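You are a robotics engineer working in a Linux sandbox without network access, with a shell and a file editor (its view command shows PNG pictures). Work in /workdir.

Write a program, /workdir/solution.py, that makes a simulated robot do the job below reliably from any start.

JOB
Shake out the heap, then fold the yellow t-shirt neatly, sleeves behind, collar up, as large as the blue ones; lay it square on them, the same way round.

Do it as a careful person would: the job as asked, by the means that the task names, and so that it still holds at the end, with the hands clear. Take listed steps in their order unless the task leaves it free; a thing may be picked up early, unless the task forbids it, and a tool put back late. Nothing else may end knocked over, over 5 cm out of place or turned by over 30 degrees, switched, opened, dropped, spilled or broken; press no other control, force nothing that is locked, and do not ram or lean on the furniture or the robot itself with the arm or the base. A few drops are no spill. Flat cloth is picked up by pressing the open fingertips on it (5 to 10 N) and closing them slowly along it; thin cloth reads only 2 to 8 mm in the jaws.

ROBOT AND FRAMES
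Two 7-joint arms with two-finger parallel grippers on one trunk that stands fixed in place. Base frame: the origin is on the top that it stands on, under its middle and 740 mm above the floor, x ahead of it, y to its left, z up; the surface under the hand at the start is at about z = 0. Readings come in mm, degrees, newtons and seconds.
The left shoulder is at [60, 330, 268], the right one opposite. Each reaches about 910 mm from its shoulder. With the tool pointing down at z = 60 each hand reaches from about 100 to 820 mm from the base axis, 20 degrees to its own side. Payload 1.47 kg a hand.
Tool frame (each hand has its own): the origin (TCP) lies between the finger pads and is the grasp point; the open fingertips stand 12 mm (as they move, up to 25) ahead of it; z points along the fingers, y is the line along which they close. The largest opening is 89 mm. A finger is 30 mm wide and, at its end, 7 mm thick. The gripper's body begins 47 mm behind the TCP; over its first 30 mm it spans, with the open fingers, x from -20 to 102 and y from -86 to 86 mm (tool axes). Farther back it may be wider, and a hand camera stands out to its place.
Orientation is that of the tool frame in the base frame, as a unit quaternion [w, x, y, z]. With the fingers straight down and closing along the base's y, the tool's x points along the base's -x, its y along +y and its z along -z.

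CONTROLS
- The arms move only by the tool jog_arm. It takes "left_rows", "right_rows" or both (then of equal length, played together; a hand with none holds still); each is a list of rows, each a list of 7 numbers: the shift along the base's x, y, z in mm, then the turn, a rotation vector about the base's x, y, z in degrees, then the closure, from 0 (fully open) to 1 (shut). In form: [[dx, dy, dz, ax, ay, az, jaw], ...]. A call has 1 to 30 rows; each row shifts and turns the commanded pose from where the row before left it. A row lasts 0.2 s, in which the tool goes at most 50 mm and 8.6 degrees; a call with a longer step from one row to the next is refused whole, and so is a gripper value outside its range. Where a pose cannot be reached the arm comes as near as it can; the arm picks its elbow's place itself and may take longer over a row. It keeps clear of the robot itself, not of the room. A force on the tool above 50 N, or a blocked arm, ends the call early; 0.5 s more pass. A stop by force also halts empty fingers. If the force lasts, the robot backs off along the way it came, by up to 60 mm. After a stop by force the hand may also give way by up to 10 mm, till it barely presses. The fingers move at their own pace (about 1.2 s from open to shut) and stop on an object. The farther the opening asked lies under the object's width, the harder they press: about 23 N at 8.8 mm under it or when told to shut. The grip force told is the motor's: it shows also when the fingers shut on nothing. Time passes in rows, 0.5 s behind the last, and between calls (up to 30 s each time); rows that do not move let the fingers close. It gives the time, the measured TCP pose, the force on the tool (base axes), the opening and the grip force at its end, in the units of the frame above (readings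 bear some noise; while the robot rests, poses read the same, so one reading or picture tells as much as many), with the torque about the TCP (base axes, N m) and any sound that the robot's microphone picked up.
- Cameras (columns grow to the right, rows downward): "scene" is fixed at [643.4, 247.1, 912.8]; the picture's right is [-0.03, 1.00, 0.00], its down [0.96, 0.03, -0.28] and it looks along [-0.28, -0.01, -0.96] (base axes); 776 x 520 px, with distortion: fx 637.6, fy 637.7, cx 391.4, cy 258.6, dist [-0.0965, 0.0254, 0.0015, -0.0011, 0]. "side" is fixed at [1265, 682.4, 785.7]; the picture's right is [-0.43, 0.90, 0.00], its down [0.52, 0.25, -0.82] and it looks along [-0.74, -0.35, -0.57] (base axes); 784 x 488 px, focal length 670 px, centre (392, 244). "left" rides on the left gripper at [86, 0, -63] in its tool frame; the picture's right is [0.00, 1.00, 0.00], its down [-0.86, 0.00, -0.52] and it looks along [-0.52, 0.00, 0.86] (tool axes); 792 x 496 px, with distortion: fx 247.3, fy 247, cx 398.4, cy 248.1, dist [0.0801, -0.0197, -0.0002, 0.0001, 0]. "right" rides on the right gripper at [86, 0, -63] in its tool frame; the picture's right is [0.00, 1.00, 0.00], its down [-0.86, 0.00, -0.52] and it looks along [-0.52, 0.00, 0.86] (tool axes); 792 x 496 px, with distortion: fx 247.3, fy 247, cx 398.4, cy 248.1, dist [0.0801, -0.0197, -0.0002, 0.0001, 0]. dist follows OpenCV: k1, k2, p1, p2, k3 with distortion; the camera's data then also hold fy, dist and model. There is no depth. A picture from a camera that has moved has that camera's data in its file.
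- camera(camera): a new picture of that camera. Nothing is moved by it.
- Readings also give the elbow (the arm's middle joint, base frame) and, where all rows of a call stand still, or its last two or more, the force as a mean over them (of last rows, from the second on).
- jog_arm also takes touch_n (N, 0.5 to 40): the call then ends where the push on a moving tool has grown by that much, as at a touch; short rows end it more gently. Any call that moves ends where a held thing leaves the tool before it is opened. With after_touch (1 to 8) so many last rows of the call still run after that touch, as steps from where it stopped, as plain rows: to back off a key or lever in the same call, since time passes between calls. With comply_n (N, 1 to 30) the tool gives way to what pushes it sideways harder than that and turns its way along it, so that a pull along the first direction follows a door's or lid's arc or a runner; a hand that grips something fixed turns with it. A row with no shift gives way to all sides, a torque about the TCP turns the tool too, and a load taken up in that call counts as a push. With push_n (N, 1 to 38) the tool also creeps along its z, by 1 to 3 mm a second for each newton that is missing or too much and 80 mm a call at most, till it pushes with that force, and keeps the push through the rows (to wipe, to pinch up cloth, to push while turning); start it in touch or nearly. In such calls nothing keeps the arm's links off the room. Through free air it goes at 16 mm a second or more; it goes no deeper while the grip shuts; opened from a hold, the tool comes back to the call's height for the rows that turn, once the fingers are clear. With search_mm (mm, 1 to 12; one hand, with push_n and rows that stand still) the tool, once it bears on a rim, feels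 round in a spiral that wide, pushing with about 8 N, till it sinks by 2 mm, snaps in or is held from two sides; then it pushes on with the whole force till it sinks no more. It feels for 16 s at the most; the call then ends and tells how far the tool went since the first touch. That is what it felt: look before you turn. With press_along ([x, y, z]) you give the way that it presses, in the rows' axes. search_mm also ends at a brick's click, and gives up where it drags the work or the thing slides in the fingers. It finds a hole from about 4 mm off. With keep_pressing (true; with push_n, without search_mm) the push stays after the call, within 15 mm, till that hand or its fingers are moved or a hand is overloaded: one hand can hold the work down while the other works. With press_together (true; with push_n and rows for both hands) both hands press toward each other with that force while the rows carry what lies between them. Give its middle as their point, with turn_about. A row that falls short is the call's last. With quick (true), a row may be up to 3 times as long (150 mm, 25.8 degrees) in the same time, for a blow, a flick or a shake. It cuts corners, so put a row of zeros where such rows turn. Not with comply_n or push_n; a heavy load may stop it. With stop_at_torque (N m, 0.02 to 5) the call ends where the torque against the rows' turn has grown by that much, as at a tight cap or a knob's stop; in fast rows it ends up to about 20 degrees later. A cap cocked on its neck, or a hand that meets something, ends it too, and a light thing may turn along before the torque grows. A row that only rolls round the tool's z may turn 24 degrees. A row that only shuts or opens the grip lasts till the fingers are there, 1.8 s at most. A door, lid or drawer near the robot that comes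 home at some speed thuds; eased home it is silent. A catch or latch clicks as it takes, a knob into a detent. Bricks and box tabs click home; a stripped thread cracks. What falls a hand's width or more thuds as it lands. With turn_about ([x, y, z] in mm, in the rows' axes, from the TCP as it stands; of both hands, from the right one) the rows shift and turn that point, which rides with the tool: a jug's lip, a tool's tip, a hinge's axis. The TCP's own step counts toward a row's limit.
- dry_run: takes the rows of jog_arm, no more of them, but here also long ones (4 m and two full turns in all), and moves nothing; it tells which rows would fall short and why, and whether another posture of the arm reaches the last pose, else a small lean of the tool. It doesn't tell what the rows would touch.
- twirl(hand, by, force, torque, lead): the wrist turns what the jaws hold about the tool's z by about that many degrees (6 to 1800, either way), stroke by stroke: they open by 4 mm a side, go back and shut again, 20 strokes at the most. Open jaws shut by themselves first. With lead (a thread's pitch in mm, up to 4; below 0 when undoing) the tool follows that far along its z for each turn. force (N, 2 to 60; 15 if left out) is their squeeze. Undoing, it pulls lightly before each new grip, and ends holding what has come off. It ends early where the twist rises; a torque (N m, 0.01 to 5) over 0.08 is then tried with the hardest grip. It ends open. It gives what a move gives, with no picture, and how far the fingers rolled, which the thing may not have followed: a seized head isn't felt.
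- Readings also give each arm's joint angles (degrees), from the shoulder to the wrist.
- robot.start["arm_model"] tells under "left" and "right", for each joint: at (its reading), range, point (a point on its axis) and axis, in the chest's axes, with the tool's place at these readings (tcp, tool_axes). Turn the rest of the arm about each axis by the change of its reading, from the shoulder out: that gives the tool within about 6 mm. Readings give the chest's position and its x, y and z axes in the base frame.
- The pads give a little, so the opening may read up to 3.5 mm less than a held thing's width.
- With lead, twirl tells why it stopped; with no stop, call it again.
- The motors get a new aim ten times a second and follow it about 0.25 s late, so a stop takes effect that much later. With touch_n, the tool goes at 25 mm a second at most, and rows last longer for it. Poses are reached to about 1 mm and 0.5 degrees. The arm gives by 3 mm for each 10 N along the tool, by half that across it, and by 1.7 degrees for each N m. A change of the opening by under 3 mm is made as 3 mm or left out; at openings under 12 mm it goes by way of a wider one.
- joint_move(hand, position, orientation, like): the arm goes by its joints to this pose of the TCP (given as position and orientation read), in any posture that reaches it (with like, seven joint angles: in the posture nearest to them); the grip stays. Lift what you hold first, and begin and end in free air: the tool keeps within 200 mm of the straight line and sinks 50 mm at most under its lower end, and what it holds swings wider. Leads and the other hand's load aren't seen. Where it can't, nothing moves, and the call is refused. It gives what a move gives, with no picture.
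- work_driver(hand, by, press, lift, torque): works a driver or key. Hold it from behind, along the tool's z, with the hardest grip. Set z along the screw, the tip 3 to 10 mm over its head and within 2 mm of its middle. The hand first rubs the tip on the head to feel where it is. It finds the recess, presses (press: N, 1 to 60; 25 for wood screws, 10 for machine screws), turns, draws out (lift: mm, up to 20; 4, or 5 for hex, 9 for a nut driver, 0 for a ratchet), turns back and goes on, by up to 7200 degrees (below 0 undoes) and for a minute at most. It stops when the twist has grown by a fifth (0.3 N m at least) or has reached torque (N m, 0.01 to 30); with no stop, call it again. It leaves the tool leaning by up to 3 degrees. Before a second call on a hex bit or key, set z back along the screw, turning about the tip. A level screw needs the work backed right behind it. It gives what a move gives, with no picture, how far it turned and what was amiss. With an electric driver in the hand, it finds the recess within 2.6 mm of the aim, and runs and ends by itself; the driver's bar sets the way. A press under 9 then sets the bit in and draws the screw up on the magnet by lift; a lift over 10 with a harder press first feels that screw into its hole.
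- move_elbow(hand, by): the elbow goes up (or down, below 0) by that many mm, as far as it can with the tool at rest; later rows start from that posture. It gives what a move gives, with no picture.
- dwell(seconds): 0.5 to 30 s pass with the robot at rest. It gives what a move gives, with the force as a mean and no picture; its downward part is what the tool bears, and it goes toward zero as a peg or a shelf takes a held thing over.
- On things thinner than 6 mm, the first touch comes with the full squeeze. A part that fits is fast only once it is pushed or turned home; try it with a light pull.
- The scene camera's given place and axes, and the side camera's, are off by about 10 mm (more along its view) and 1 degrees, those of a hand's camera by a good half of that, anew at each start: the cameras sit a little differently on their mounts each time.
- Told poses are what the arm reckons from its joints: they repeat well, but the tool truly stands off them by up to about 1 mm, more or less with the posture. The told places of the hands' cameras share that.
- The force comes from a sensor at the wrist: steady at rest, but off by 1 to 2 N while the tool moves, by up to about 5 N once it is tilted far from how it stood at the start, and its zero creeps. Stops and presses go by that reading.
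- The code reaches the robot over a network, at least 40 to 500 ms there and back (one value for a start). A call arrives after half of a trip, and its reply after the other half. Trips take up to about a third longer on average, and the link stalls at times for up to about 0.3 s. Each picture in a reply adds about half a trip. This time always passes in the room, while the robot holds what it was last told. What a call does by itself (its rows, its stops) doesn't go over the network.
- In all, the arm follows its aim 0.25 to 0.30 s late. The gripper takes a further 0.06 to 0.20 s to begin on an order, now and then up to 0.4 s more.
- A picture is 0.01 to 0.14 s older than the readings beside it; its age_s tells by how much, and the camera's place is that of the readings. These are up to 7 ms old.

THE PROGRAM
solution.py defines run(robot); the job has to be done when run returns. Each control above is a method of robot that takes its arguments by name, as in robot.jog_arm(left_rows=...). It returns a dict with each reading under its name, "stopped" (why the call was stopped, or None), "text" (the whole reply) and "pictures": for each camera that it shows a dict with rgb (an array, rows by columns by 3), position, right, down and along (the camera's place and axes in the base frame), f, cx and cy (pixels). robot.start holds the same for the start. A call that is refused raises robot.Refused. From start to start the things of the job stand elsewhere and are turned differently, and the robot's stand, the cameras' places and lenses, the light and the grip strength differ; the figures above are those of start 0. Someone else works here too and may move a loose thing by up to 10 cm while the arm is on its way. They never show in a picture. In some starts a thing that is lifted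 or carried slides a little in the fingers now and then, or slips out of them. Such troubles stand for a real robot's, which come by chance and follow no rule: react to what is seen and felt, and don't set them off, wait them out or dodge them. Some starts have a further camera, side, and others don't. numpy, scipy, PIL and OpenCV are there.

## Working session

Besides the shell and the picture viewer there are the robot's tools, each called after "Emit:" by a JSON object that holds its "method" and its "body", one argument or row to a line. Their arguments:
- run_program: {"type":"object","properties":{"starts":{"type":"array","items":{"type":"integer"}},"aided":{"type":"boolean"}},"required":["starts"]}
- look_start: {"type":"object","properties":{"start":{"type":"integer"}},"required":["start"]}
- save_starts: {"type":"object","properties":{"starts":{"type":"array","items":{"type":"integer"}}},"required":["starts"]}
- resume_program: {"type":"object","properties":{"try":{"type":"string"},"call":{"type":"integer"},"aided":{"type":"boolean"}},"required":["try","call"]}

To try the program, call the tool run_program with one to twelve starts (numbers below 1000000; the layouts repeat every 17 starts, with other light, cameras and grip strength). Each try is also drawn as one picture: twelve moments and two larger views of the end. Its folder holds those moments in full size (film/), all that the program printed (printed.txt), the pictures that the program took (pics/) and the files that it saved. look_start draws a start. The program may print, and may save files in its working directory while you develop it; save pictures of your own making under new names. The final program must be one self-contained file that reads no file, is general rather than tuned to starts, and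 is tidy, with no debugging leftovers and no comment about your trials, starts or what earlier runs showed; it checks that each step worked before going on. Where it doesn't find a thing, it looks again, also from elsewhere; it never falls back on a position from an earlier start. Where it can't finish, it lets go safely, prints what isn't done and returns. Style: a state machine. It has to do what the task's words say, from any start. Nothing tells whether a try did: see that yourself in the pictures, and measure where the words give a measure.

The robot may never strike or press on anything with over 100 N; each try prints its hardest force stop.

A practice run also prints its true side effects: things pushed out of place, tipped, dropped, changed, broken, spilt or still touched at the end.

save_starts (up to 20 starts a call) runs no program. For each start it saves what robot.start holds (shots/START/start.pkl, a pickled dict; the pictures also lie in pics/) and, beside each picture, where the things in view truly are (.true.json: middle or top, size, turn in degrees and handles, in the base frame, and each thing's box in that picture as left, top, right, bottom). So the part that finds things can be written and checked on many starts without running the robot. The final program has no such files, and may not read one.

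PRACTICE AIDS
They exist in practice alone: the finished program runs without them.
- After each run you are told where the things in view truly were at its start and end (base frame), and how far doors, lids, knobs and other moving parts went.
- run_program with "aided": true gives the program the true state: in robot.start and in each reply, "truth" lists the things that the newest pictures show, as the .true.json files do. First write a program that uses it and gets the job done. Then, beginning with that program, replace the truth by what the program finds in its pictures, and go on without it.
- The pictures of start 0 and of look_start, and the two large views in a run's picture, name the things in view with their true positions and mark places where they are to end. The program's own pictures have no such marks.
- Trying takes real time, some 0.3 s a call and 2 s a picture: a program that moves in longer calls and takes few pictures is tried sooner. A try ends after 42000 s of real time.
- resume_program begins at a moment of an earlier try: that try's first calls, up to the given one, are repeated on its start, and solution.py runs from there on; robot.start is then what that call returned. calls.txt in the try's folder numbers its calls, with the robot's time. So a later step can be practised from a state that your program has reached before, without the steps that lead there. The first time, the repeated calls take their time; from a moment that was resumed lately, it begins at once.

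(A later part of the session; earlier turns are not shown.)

```bash
cd /workdir; for s in 110 113 106; do echo "=== $s"; dev/f.sh 031_start$s 210 | grep -v "NECK\|PINCH"; done
```

```text
=== 110
  PILE [267.8  42.4   0. ] 155.0 [215.5 244.8] BLUE [265.0, 39.0, 31.0] 155.0
  SEE 1 area 32412 open 0 flat 0 face 0 [] None T 0.18 top 130.0 cross 8 clock 105
  HOLD one sure 0.05  spot [324, 221] 36 side 1 keep 0 lift 1 s0.9 l[564, 485, 8]>[336, 230, 12] 5s
  SEE 2 area 57880 open 0 flat 0 face 0 [] None T 0.33 top 42.0 cross 11 clock 1551
  HOLD HH sure 0.43  spot [325, 475] 336 side -1 keep 0 lift 1 s1.5 l[641, 527, 7]>[403, 613, 10] r[572, 346, 19]>[275, 325, 12] 5s
  TROUBLE Trouble('the arms cannot go on from the postures they took')
  ROOM_FOR ['left', 'right'] [0, 0, -363] of [0, 0, -363] 0s
  ROOM_FOR ['left'] [0, 0, 17] of [0, 0, 17] 0s
  ROOM_FOR ['right'] [0, 0, 9] of [0, 0, 9] 0s
Not done: the yellow shirt does not lie folded on the pile. Stopped while seeing how the yellow shirt lies: the yellow shirt cannot be found.
=== 113
  PILE [265.9  81.7   0. ] 105.8 [217.1 246. ] BLUE [265.0, 83.0, 31.0] 107.0
  SEE 1 area 31836 open 0 flat 0 face 0 [] None T 0.18 top 131.0 cross 8 clock 114
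  HOLD one sure 0.13  spot [242, 518] 312 side 1 keep 0 lift 1 s3.0 l[440, 477, 8]>[253, 507, 15] 4s
  SEE 2 area 48608 open 0 flat 0 face 0 [] None T 0.28 top 52.0 cross -12 clock 1720
  HOLD HS sure 0.12  spot [306, 455] 336 side -1 keep 0 lift 1 s1.1 l[378, 408, 7]>[413, 659, 10] r[442, 173, 7]>[226, 238, 12] 6s
  SEE 3 area 115660 open 0 flat 0 face 0 [] None T 0.64 top 46.0 cross 3 clock 2590
  HOLD HS sure 0.79  spot [306, 455] 336 side -1 keep 0 lift 1 s4.7 l[203, 381, 12]>[413, 659, 14] r[591, 260, 13]>[226, 238, 11] 15s
  SEE 4 area 122660 open 0 flat 0 face 0 [7.5 0.5 0.2 4.3 2.6] ([300, 656], 294) T 0.68 top 38.0 cross -31 clock 3241
  HOLD AS sure 0.92  spot [306, 455] 336 side -1 keep 0 lift 1 s0.3 l[594, 343, 8]>[397, 622, 11] r[221, 257, 7]>[243, 275, 12] 5s
  SEE 5 area 146936 open 0 flat 0 face 0 [4.5 0.3 0.4 0.3 1.3] ([639, 268], 145) T 0.81 top 33.0 cross -102 clock 3707
  HOLD HH sure 0.94  spot [306, 455] 336 side -1 keep 0 lift 1 s0.4 l[700, 401, 8]>[384, 592, 9] r[533, 164, 7]>[256, 305, 9] 4s
  FACE 1 cross 104 call 143 frame [270.9 474.5] 339.9
  SEE 6 area 158116 open 1 flat 1 face 1 [ 0.9 -0.2  0.4  0.6  0.7] ([271, 474], 340) T 0.88 top 27.0 cross 104 clock 4218
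  FOLDS {1: 99} FOLD_SIDE [271, 474] 339.9 T 0.88 top 27.0 cross 104
  TAKE 10 keys s0.1 l[510, 132, 4]>[602, 384, 12] r[242, 335, 4]>[267, 403, 15]
REFUSED joint_move it found no way there; nothing moved
REFUSED joint_move it found no way there; nothing moved
REFUSED joint_move it found no way there; nothing moved
REFUSED joint_move it found no way there; nothing moved
  TROUBLE 'a side is folded in too far'
  FOLDS {1: 99} SHAKE_OUT [280, 477] 334.3 T 0.67 top 45.0 cross 73
    profile 1 94 97 97 95 92 90 88 86 83 79 77 73 73 70 68 65 64 64
  HOLD AA sure 0.45  spot [306, 455] 336 side -1 keep 0 lift 1 s0.5 l[696, 471, 7]>[381, 585, 10] r[628, 258, 14]>[259, 311, 13] 4s
  SEE 9 area 141368 open 0 flat 0 face 0 [1.7 0.1 1.6 0.4 1.6] ([679, 276], 159) T 0.77 top 38.0 cross -143 clock 5214
  HOLD HH sure 0.89  spot [306, 455] 336 side -1 keep 0 lift 1 s0.4 l[710, 422, 8]>[384, 592, 9] r[596, 143, 7]>[256, 305, 9] 4s
  FACE 1 cross 137 call 217 frame [282.4 463.7] 334.7
  SEE 10 area 172328 open 1 flat 1 face 1 [ 0.6  0.6  0.2  0.2 -0.1] ([282, 464], 335) T 0.95 top 32.0 cross 137 clock 5979
  FOLDS {1: 99} FOLD_SIDE [282, 464] 334.7 T 0.95 top 32.0 cross 137
  TAKE 10 keys s8.6 l[223, 326, 9]>[262, 408, 19] r[519, 88, 4]>[632, 329, 20]
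  FOLDS {1: 96, -1: 101} FOLD_SIDE [277, 463] 336.6 T 0.72 top 32.0 cross 91
    profile 1 90 90 91 91 92 94 95 96 96 97 95 96 96 97 98 100 100 99
  TAKE 10 keys s0.4 l[352, 601, 5]>[308, 499, 18]
  FOLDS {1: 95, -1: 101} FOLD_SIDE [275, 468] 335.3 T 0.63 top 26.0 cross 29
    profile 1 96 94 95 95 95 95 96 98 97 97 96 95 95 95 95 97 97 95
    profile -1 86 90 93 94 95 97 102 104 113 120 126 190 212 234 227 197 180 152
  TAKE 10 keys s0.0 l[674, 536, 4]>[574, 318, 25]
  FOLDS {1: 94, -1: 102} FOLD_HALF [275, 468] 335.2 T 0.53 top 32.0 cross 27
    profile 1 96 95 94 94 94 94 95 96 96 94 94 94 93 93 94 96 94 94
    profile -1 87 90 94 96 98 101 103 107 107 108 109 110 110 108 103 102 102 99
  TAKE 10 keys s0.4 l[721, 346, 12]>[285, 532, 30] r[656, 209, 19]>[232, 402, 34]
  PACKET at [177.3 332.4] turn 50.6 size [210.3 239.2] want [217.1 246. ] mf 367 {'size': 0.31, 'out': 0.32, 'corners': 0.63, 'collar': 0.39} own [347.1 449. ] 156.4 pile [266.7  81. ] 105.8 clock 7017
  TAKE 12 keys s0.4 l[304, 551, 14]>[310, 164, 66] r[235, 404, 17]>[176, 131, 64]
  PACKET at [-9.5  6. ] turn 0.1 size [223.2 227.4] want [217.1 246. ] mf 15 {'size': 0.85, 'out': 0.52, 'corners': 0.49, 'collar': 0.41} own [256.   84.2] 105.9 pile [266.7  81. ] 105.8 clock 7467
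=== 106
  PILE [-268.   174.3    0. ] 36.8 [213.7 242.4] BLUE [-268.0, 172.0, 31.0] 38.0
  SEE 1 area 33264 open 0 flat 0 face 0 [] None T 0.18 top 128.0 cross 8 clock 454
  HOLD one sure 0.08  spot [321, 187] 264 side 1 keep 0 lift 1 s0.0 r[280, -150, 12]>[319, 172, 10] 2s
  SEE 2 area 62924 open 0 flat 0 face 0 [] None T 0.35 top 39.0 cross -27 clock 1706
  HOLD one sure 0.81  spot [321, 187] 264 side 1 keep 0 lift 1 s0.4 r[351, 172, 7]>[319, 172, 10] 3s
  SEE 3 area 69744 open 0 flat 0 face 0 [] None T 0.39 top 46.0 cross -44 clock 2345
  HOLD one sure 0.67  spot [321, 187] 264 side 1 keep 0 lift 1 s0.0 r[375, 25, 7]>[319, 172, 9] 2s
  SEE 4 area 71632 open 0 flat 0 face 0 [] None T 0.39 top 49.0 cross -20 clock 2779
  HOLD SS sure 0.70  spot [448, 102] 240 side 1 keep 0 lift 1 s2.8 l[358, 180, 10]>[241, 204, 12] r[218, -231, 12]>[640, -26, 14] 6s
  SEE 5 area 125556 open 0 flat 0 face 0 [7.  0.  0.7 0.2 2.5] ([265, -176], 57) T 0.68 top 31.0 cross 65 clock 3439
  HOLD HH sure 0.98  spot [405, 144] 240 side 1 keep 0 lift 1 s3.2 l[151, -58, 10]>[262, 210, 11] r[413, -241, 8]>[534, 53, 15] 9s
  FACE -1 cross -97 call 138 frame [425.9 171.7] 239.9
  SEE 6 area 155452 open 1 flat 1 face -1 [0.8 0.5 1.  0.7 0.8] ([426, 172], 240) T 0.84 top 31.0 cross -97 clock 4146
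  HOLD swap sure 1.00  spot [257, 38] 324 side -1 keep -1 lift 0.87 s5.9 l[304, 220, 7]>[362, 157, 10] r[539, 94, 9]>[177, -98, 14] 46s
  SEE 7 area 94388 open 0 flat 0 face 0 [] None T 0.52 top 45.0 cross 41 clock 4889
  HOLD HH sure 1.00  spot [257, 165] 276 side -1 keep -1 lift 1 s8.6 l[345, 151, 8]>[415, 167, 10] r[183, -86, 9]>[102, 134, 9] 13s
  FACE 1 cross 130 call 183 frame [263.7 182.2] 273.9
  SEE 8 area 168812 open 1 flat 1 face 1 [0.6 0.7 0.9 0.3 0.1] ([264, 182], 274) T 0.91 top 30.0 cross 130 clock 5718
  FOLDS {1: 97} FOLD_SIDE [264, 182] 273.9 T 0.91 top 30.0 cross 130
  TAKE 10 keys s5.4 l[106, 153, 7]>[218, 161, 17] r[89, -212, 9]>[282, -199, 15]
  FOLDS {1: 91, -1: 103} FOLD_SIDE [258, 194] 274.4 T 0.68 top 34.0 cross 82
    profile 1 98 89 95 96 95 95 93 92 90 92 90 90 90 89 89 89 89 89
  TAKE 10 keys s0.4 l[399, 190, 6]>[336, 185, 17] r[486, -164, 4]>[307, -178, 30]
  FOLDS {1: 90, -1: 92} FOLD_HALF [254, 195] 275.3 T 0.48 top 47.0 cross 43
    profile 1 92 84 91 93 93 93 92 90 90 90 90 89 89 89 90 91 90 90
    profile -1 90 91 91 95 97 96 96 96 96 94 93 93 91 91 91 90 89 88
  TAKE 10 keys s1.0 l[224, -266, 9]>[189, 213, 31] r[368, -249, 11]>[322, 219, 28]
Not done: the yellow shirt does not lie folded on the pile. Stopped while checking the folded shirt: the folded shirt is not neat: size.
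```

```bash
cd /workdir; for s in 109 111 116; do echo "=== $s"; dev/f.sh 031_start$s 210 | grep -v "NECK\|PINCH"; done
```

```text
=== 109
  PILE [-192.9  151.1    0. ] 48.0 [216.2 243.6] BLUE [-189.0, 150.0, 31.0] 49.0
  SEE 1 area 32256 open 0 flat 0 face 0 [] None T 0.18 top 129.0 cross 8 clock 204
  HOLD one sure 0.04  spot [623, -113] 180 side 1 keep 0 lift 1 s0.0 r[313, -123, 9]>[608, -113, 9] 2s
  SEE 2 area 60592 open 0 flat 0 face 0 [] None T 0.35 top 39.0 cross -14 clock 1573
  HOLD one sure 0.28  spot [623, -113] 180 side 1 keep 0 lift 1 s0.1 r[212, -25, 10]>[608, -113, 9] 2s
  SEE 3 area 73740 open 0 flat 0 face 0 [] None T 0.41 top 65.0 cross 18 clock 2160
  HOLD HS sure 0.36  spot [538, 15] 228 side 1 keep 0 lift 1 s3.3 l[381, -14, 7]>[357, 158, 10] r[652, -98, 8]>[699, -150, 8] 6s
  FACE 1 cross 140 call 93 frame [ 599.  -202.6] 150.5
  SEE 4 area 159716 open 1 flat 0 face 1 [ 2.  -0.1  0.8  0.2  0.6] ([599, -203], 150) T 0.87 top 36.0 cross 140 clock 2889
  HOLD HH sure 0.98  spot [560, -6] 216 side 1 keep 0 lift 1 s1.0 l[652, -63, 12]>[455, 112, 9] r[512, -316, 7]>[640, -143, 9] 11s
  FACE -1 cross 132 call 123 frame [573.8  10.6] 215.7
  SEE 5 area 161972 open 1 flat 1 face -1 [1.  0.5 1.  0.5 0.4] ([574, 11], 216) T 0.87 top 33.0 cross 132 clock 3465
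  HOLD swap sure 1.00  spot [348, 37] 252 side 1 keep -1 lift 1 s1.7 l[485, 118, 6]>[193, 71, 12] r[648, -121, 4]>[493, -26, 10] 12s
  SEE 6 area 100888 open 0 flat 0 face 0 [] None T 0.54 top 50.0 cross 66 clock 3938
  HOLD HH sure 1.00  spot [560, -6] 216 side 1 keep 1 lift 0.87 s2.0 l[485, -7, 5]>[455, 112, 11] r[203, 94, 4]>[640, -143, 10] 10s
  FACE -1 cross -121 call 172 frame [584.6  -0.1] 213.2
  SEE 7 area 162092 open 1 flat 1 face -1 [0.4 0.3 0.9 0.5 0.4] ([585, 0], 213) T 0.89 top 28.0 cross -121 clock 4577
  HOLD swap sure 1.00  spot [348, 37] 252 side 1 keep -1 lift 1 s1.1 l[490, 105, 6]>[193, 71, 12] r[654, -130, 4]>[493, -26, 10] 11s
  SEE 8 area 101376 open 0 flat 0 face 0 [] None T 0.55 top 53.0 cross -62 clock 5187
  HOLD HH sure 1.00  spot [560, -6] 216 side 1 keep 1 lift 0.87 s2.0 l[491, -17, 5]>[455, 112, 11] r[209, 84, 4]>[640, -143, 10] 9s
  FACE -1 cross 141 call 222 frame [576.5 -16.1] 214.3
  SEE 9 area 166340 open 1 flat 1 face -1 [0.7 0.4 1.1 0.1 0.2] ([576, -16], 214) T 0.88 top 38.0 cross 141 clock 5969
  HOLD swap sure 1.00 straight spot [348, 37] 252 side 1 keep -1 lift 1 s0.6 l[480, 109, 6]>[201, 69, 12] r[659, -152, 4]>[485, -23, 10] 11s
  SEE 10 area 105072 open 0 flat 0 face 0 [] None T 0.56 top 51.0 cross 73 clock 6451
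  HOLD HH sure 1.00 straight spot [560, -6] 216 side 1 keep 1 lift 0.87 s1.8 l[503, -15, 5]>[460, 105, 11] r[203, 82, 4]>[635, -135, 10] 8s
  FACE -1 cross -136 call 274 frame [580.4  -6.3] 215.8
  SEE 11 area 162864 open 1 flat 1 face -1 [0.3 0.3 0.9 0.2 0.4] ([580, -6], 216) T 0.89 top 28.0 cross -136 clock 7065
  HOLD swap sure 1.00  spot [348, 37] 252 side 1 keep -1 lift 1 s0.6 l[477, 108, 5]>[193, 71, 12] r[656, -136, 4]>[493, -26, 10] 10s
Not done: the yellow shirt does not lie folded on the pile. Stopped while shaking the shirt out: time cap.
=== 111
  PILE [-164.6  116.5    0. ] 62.5 [215.6 245.6] BLUE [-164.0, 121.0, 31.0] 61.0
  SEE 1 area 32844 open 0 flat 0 face 0 [] None T 0.17 top 129.0 cross 8 clock 178
  HOLD one sure 0.11  spot [479, 23] 252 side 1 keep 0 lift 1 s0.0 r[382, -337, 7]>[474, 9, 9] 2s
  SEE 2 area 57296 open 0 flat 0 face 0 [] None T 0.32 top 43.0 cross -23 clock 1344
  HOLD one sure 0.43  spot [479, 23] 252 side 1 keep 0 lift 1 s0.2 r[498, 16, 7]>[474, 9, 9] 2s
  SEE 3 area 59756 open 0 flat 0 face 0 [] None T 0.33 top 44.0 cross -31 clock 2001
  HOLD HS sure 0.52  spot [585, -82] 216 side 1 keep 0 lift 1 s3.2 l[482, 19, 9]>[438, 95, 15] r[459, -174, 7]>[708, -277, 13] 5s
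  SEE 4 area 116876 open 0 flat 0 face 0 [] None T 0.63 top 48.0 cross -39 clock 2592
  HOLD SS sure 0.76  spot [542, 3] 228 side 1 keep 0 lift 1 s0.5 l[237, -88, 8]>[361, 145, 9] r[644, -152, 7]>[703, -163, 11] 5s
  SEE 5 area 139372 open 0 flat 0 face 0 [ 5.1 -0.1  0.3  0.1  1.7] ([305, -243], 47) T 0.75 top 32.0 cross -92 clock 3372
  HOLD HH sure 0.98  spot [607, -103] 204 side 1 keep 0 lift 1 s3.7 l[201, -120, 9]>[529, 35, 11] r[432, -338, 9]>[657, -253, 9] 11s
  FACE 1 cross 130 call 134 frame [ 630.9 -102.6] 201.0
  SEE 6 area 168988 open 1 flat 1 face 1 [0.6 0.6 1.1 0.3 0.1] ([631, -103], 201) T 0.91 top 30.0 cross 130 clock 3841
  FOLDS {1: 98} FOLD_SIDE [631, -103] 201.0 T 0.91 top 30.0 cross 130
  TAKE 10 keys s0.2 l[222, -58, 6]>[281, -213, 12] r[569, 43, 6]>[608, -58, 12]
  FOLDS {1: 103, -1: 93} FOLD_SIDE [621, -92] 203.4 T 0.73 top 40.0 cross 74
    profile 1 92 96 98 100 101 103 105 106 104 104 103 102 103 103 105 105 106 106
  TAKE 10 keys s0.0 l[669, -235, 12]>[628, -141, 14] r[382, -459, 6]>[269, -200, 30]
  FOLDS {1: 102, -1: 89} FOLD_HALF [637, -95] 202.2 T 0.5 top 39.0 cross 24
    profile 1 100 101 102 103 104 105 105 106 105 106 103 102 101 101 101 102 103 102
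    profile -1 83 81 78 80 85 86 87 88 89 90 90 90 91 91 91 91 90 89
  TAKE 10 keys s5.1 l[195, -187, 12]>[612, -14, 29] r[240, -330, 14]>[680, -135, 29]
  PACKET at [758.1 140.4] turn -35.6 size [207.4 225.2] want [215.6 245.6] mf 800 {'size': 0.93, 'out': 0.13, 'corners': 0.46, 'collar': 0.5} own [ 570.1 -114.9] 26.5 pile [-165.3  116.8] 62.0 clock 4810
  TAKE 14 keys s1.0 l[614, -7, 16]>[-187, 214, 65] r[680, -140, 14]>[-77, 156, 64]
  PACKET at [ -1.1 -22.7] turn -1.9 size [228.  233.7] want [215.6 245.6] mf 25 {'size': 0.56, 'out': 0.68, 'corners': 0.87, 'collar': 0.41} own [-173.4  103.3] 56.9 pile [-160.7  122.1] 58.8 clock 5592
  TAKE 7 keys s0.7 l[-186, 220, 57]>[-187, 232, 64] r[-63, 136, 55]>[-53, 147, 64]
  PACKET at [ -2.2 -11. ] turn -2.4 size [234.7 240.4] want [215.6 245.6] mf 17 {'size': 0.87, 'out': 0.8, 'corners': 0.86, 'collar': 0.4} own [-168.3  113.9] 56.4 pile [-160.7  122.1] 58.8 clock 5984
=== 116
  PILE [ 499.3 -317.9    0. ] 209.8 [214.3 244.1] BLUE [496.0, -321.0, 31.0] 210.0
  SEE 1 area 33752 open 0 flat 0 face 0 [] None T 0.18 top 131.0 cross 8 clock 116
  HOLD one sure 0.04  spot [346, -24] 156 side 1 keep 0 lift 1 s0.2 l[229, 16, 7]>[332, -18, 9] 2s
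  SEE 2 area 40776 open 0 flat 0 face 0 [] None T 0.23 top 65.0 cross 4 clock 1660
  HOLD one sure 0.45  spot [346, -24] 156 side 1 keep 0 lift 1 s0.2 l[135, 114, 12]>[332, -18, 11] 2s
  SEE 3 area 51360 open 0 flat 0 face 0 [] None T 0.3 top 63.0 cross -19 clock 2237
  HOLD one sure 0.82  spot [346, -24] 156 side 1 keep 0 lift 1 s0.3 l[344, -32, 7]>[332, -18, 9] 2s
  SEE 4 area 73072 open 0 flat 0 face 0 [] None T 0.41 top 51.0 cross 55 clock 2774
  HOLD one sure 0.34  spot [346, -24] 156 side 1 keep 0 lift 1 s0.1 l[317, -53, 7]>[332, -18, 9] 2s
  SEE 5 area 63492 open 0 flat 0 face 0 [] None T 0.36 top 42.0 cross -42 clock 3353
  HOLD HS sure 0.24  spot [282, -300] 48 side -1 keep 0 lift 1 s3.3 l[-86, 251, 11]>[121, -135, 15] r[162, 142, 7]>[463, -443, 52] 17s
  TROUBLE Trouble('there is no free way for the arms')
  SEE 6 area 73848 open 0 flat 0 face 0 [] None T 0.42 top 105.0 cross 57 clock 4242
  HOLD HH sure 0.28  spot [325, -512] 24 side -1 keep 0 lift 1 s1.3 l[250, -101, 10]>[275, -362, 17] r[560, -276, 47]>[403, -650, 10] 7s
  SEE 7 area 96872 open 0 flat 0 face 0 [] None T 0.54 top 64.0 cross -17 clock 4930
  HOLD HS sure 0.55  spot [304, -321] 48 side -1 keep 0 lift 1 s0.3 l[260, -362, 12]>[143, -156, 9] r[379, -661, 9]>[484, -464, 35] 4s
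  SEE 8 area 118104 open 0 flat 0 face 0 [] None T 0.65 top 73.0 cross -27 clock 5781
  HOLD AA sure 0.90  spot [155, -258] 48 side -1 keep 0 lift 1 s0.7 l[234, -90, 9]>[54, -146, 10] r[508, -92, 7]>[276, -347, 15] 7s
  FACE -1 cross -139 call 184 frame [427.   53.2] 228.8
  SEE 9 area 149544 open 1 flat 0 face -1 [1.6 0.5 1.6 0.2 1.1] ([427, 53], 229) T 0.8 top 37.0 cross -139 clock 6479
  HOLD HH sure 1.00 straight spot [367, -469] 48 side -1 keep -1 lift 1 s0.2 l[302, 142, 9]>[268, -360, 10] r[538, -62, 3]>[487, -557, 10] 20s
  FACE 1 cross 130 call 211 frame [ 359.1 -473.5] 49.9
  SEE 10 area 152104 open 1 flat 1 face 1 [1.  0.1 1.  0.6 1. ] ([359, -474], 50) T 0.83 top 53.0 cross 130 clock 7006
  TROUBLE NoWay('the shirt does not lie on the bare table')
  HOLD HH sure 1.00  spot [452, -597] 60 side -1 keep -1 lift 1 s1.6 l[266, -370, 9]>[323, -505, 21] r[489, -564, 3]>[596, -662, 10] 35s
Not done: the yellow shirt does not lie folded on the pile. Stopped while shaking the shirt out: time cap.
```

```bash
cd /workdir; grep -a -n "HOLD HH" -A32 runs/031_start110/printed.txt | cut -c1-230; grep -a "NECK top 473" -A1 runs/031_start1*/printed.txt | grep -v "^--" | cut -c1-130; ls runs/031_start110/pics | head -40 | tr '\n' ' '
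```

```text
59:  HOLD HH sure 0.43  spot [325, 475] 336 side -1 keep 0 lift 1 strain 1.5 cost 14 l[641, 527, 7]>[403, 613, 10] lean 7 r[572, 346, 19]>[275, 325, 12] lean 57 5s
60-40 joint_move left  | think 7.1 real 19/1614 t 95.5(+7.5)  l[644, 531, 137] w88.9 f1 r[298, 30, 299] w88.9 f0 dq 2
61-41 joint_move right  | think 0.0 real 10/1625 t 98.7(+3.2)  l[644, 531, 137] w88.9 f0 r[557, 328, 134] w88.9 f1 dq 1
62-  DRY every row is in reach
63-42 camera left  | think 0.0 real 2/1628 t 98.7(+0.0) 
64-  AIM left [-3.  0.] 0s
65-43 camera right  | think 0.4 real 3/1631 t 98.7(+0.0) 
66-  AIM right [0.  4.5] 0s
67-44 jog_arm 5  | think 0.3 real 29/1661 t 101.3(+2.6)  l[642, 526, 34] w45.5 f1 r[560, 330, 33] w46.0 f1
68-45 jog_arm 4 push | think 0.0 real 82/1743 t 103.2(+1.9)  l[626, 518, 28] w9.9 f2 r[549, 340, 29] w4.4 f4
69-  PINCH l w9.9 z4 r w4.4 z15 0s
70-46 jog_arm 4  | think 0.0 real 81/1824 t 105.4(+2.2)  l[636, 484, 153] w3.9 f0 r[552, 302, 150] w4.4 f0
71-47 jog_arm 7  | think 0.1 real 109/1933 t 108.6(+3.2)  l[825, 332, 486] w3.9 f1 r[750, 157, 486] w4.4 f1
72-48 jog_arm 9  | think 0.1 real 122/2055 t 112.0(+3.4)  l[851, 387, 485] w3.9 f1 r[722, 100, 485] w4.4 f1
73-  GO_ON key 5 strain 86.6 (planned 1.2) dq {'l': [2, 12, 4, -26, 5, 19, -8], 'r': [-5, 2, 4, 7, 1, -15, -3]} {'l': [-13, 52, 23, 21, -6, 61, 55], 'r': [-2, 37, 50, 71, -27, 17, -22]}
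74-  STRETCH FAILED the arms cannot go on from the postures they took 1s
75-  TROUBLE Trouble('the arms cannot go on from the postures they took')
76-49 jog_arm 1  | think 1.1 real 88/2144 t 114.5(+2.5)  l[850, 398, 485] w3.9 f1 r[722, 129, 486] w4.4 f0
77-  ROOM_FOR ['left', 'right'] [0, 0, -363] of [0, 0, -363] 0s
78-50 jog_arm 8  | think 0.0 real 83/2226 t 117.1(+2.6)  l[850, 398, 122] w3.9 f0 r[722, 130, 123] w4.4 f1
79-51 jog_arm 3  | think 0.0 real 55/2281 t 120.2(+3.1)  l[850, 398, 124] w40.0 f0 r[722, 129, 126] w39.3 f0
80-  ROOM_FOR ['left'] [0, 0, 17] of [0, 0, 17] 0s
81-  ROOM_FOR ['right'] [0, 0, 9] of [0, 0, 9] 0s
82-52 jog_arm 3  | think 0.0 real 3/2285 t 121.4(+1.2)  l[850, 398, 144] w82.7 f1 r[722, 130, 137] w84.8 f0
83-seeing how the yellow shirt lies
84-53 joint_move left  | think 0.4 real 8/2293 t 124.1(+2.7)  l[436, 622, 211] w88.4 f1 r[722, 130, 137] w88.4 f0 dq 3
85-54 joint_move left  | think 0.0 real 8/2301 t 127.0(+2.9)  l[311, 451, 372] w88.4 f1 r[722, 130, 137] w88.4 f0 dq 4
86-55 joint_move right  | think 0.0 real 8/2309 t 130.0(+3.0)  l[311, 451, 372] w88.4 f1 r[381, 287, 420] w88.4 f1 dq 2
87-56 camera right  | think 0.0 real 2/2311 t 130.0(+0.0) 
88-57 camera left  | think 0.0 real 2/2313 t 130.0(+0.0) 
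89-58 camera scene  | think 0.0 real 2/2314 t 130.0(+0.0) 
90-59 camera scene  | think 0.3 real 2/2317 t 130.0(+0.0) 
91-60 camera left  | think 0.0 real 1/2318 t 130.0(+0.0) 
runs/031_start106/printed.txt:  NECK top 473 contrast 0.083
runs/031_start106/printed.txt-  FACE -1 cross -97 call 138 frame [425.9 171.7] 239.9
runs/031_start106/printed.txt:  NECK top 473 contrast 0.014
runs/031_start106/printed.txt-  FACE 1 cross 130 call 183 frame [263.7 182.2] 273.9
runs/031_start109/printed.txt:  NECK top 473 contrast 0.025
runs/031_start109/printed.txt-  FACE 1 cross 140 call 93 frame [ 599.  -202.6] 150.5
runs/031_start109/printed.txt:  NECK top 473 contrast 0.029
runs/031_start109/printed.txt-120 joint_move left  | think 0.3 real 5/3489 t 266.1(+3.0)  l[263, -211, 215] w88.3 f1 r[142, -173, 
runs/031_start109/printed.txt:  NECK top 473 contrast 0.040
runs/031_start109/printed.txt-  FACE -1 cross 132 call 123 frame [573.8  10.6] 215.7
runs/031_start109/printed.txt:  NECK top 473 contrast 0.066
runs/031_start109/printed.txt-  FACE -1 cross -121 call 172 frame [584.6  -0.1] 213.2
runs/031_start109/printed.txt:  NECK top 473 contrast 0.040
runs/031_start109/printed.txt-  FACE -1 cross 141 call 222 frame [576.5 -16.1] 214.3
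runs/031_start109/printed.txt:  NECK top 473 contrast 0.073
runs/031_start109/printed.txt-  FACE -1 cross -136 call 274 frame [580.4  -6.3] 215.8
runs/031_start111/printed.txt:  NECK top 473 contrast 0.010
runs/031_start111/printed.txt-  FACE 1 cross 130 call 134 frame [ 630.9 -102.6] 201.0
runs/031_start113/printed.txt:  NECK top 473 contrast 0.014
runs/031_start113/printed.txt-  FACE 1 cross 104 call 143 frame [270.9 474.5] 339.9
runs/031_start113/printed.txt:  NECK top 473 contrast 0.012
runs/031_start113/printed.txt-  FACE 1 cross 137 call 217 frame [282.4 463.7] 334.7
runs/031_start116/printed.txt:  NECK top 473 contrast 0.059
runs/031_start116/printed.txt-  FACE -1 cross -139 call 184 frame [427.   53.2] 228.8
runs/031_start116/printed.txt:  NECK top 473 contrast 0.014
runs/031_start116/printed.txt-  FACE 1 cross 130 call 211 frame [ 359.1 -473.5] 49.9
000_left.json 000_left.png 000_right.json 000_right.png 000_scene.json 000_scene.png 000_side.json 000_side.png 001_scene.json 001_scene.png 002_left.json 002_left.png 003_right.json 003_right.png 004_scene.json 004_scene.png 005_left.json 005_left.png 006_right.json 006_right.png 011_right.json 011_right.png 012_left.json 012_left.png 013_scene.json 013_scene.png 018_left.json 018_left.png 019_right.json 019_right.png 020_scene.json 020_scene.png 025_left.json 025_left.png 033_side.json 033_side.png 039_right.json 039_right.png 040_left.json 040_left.png 
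```

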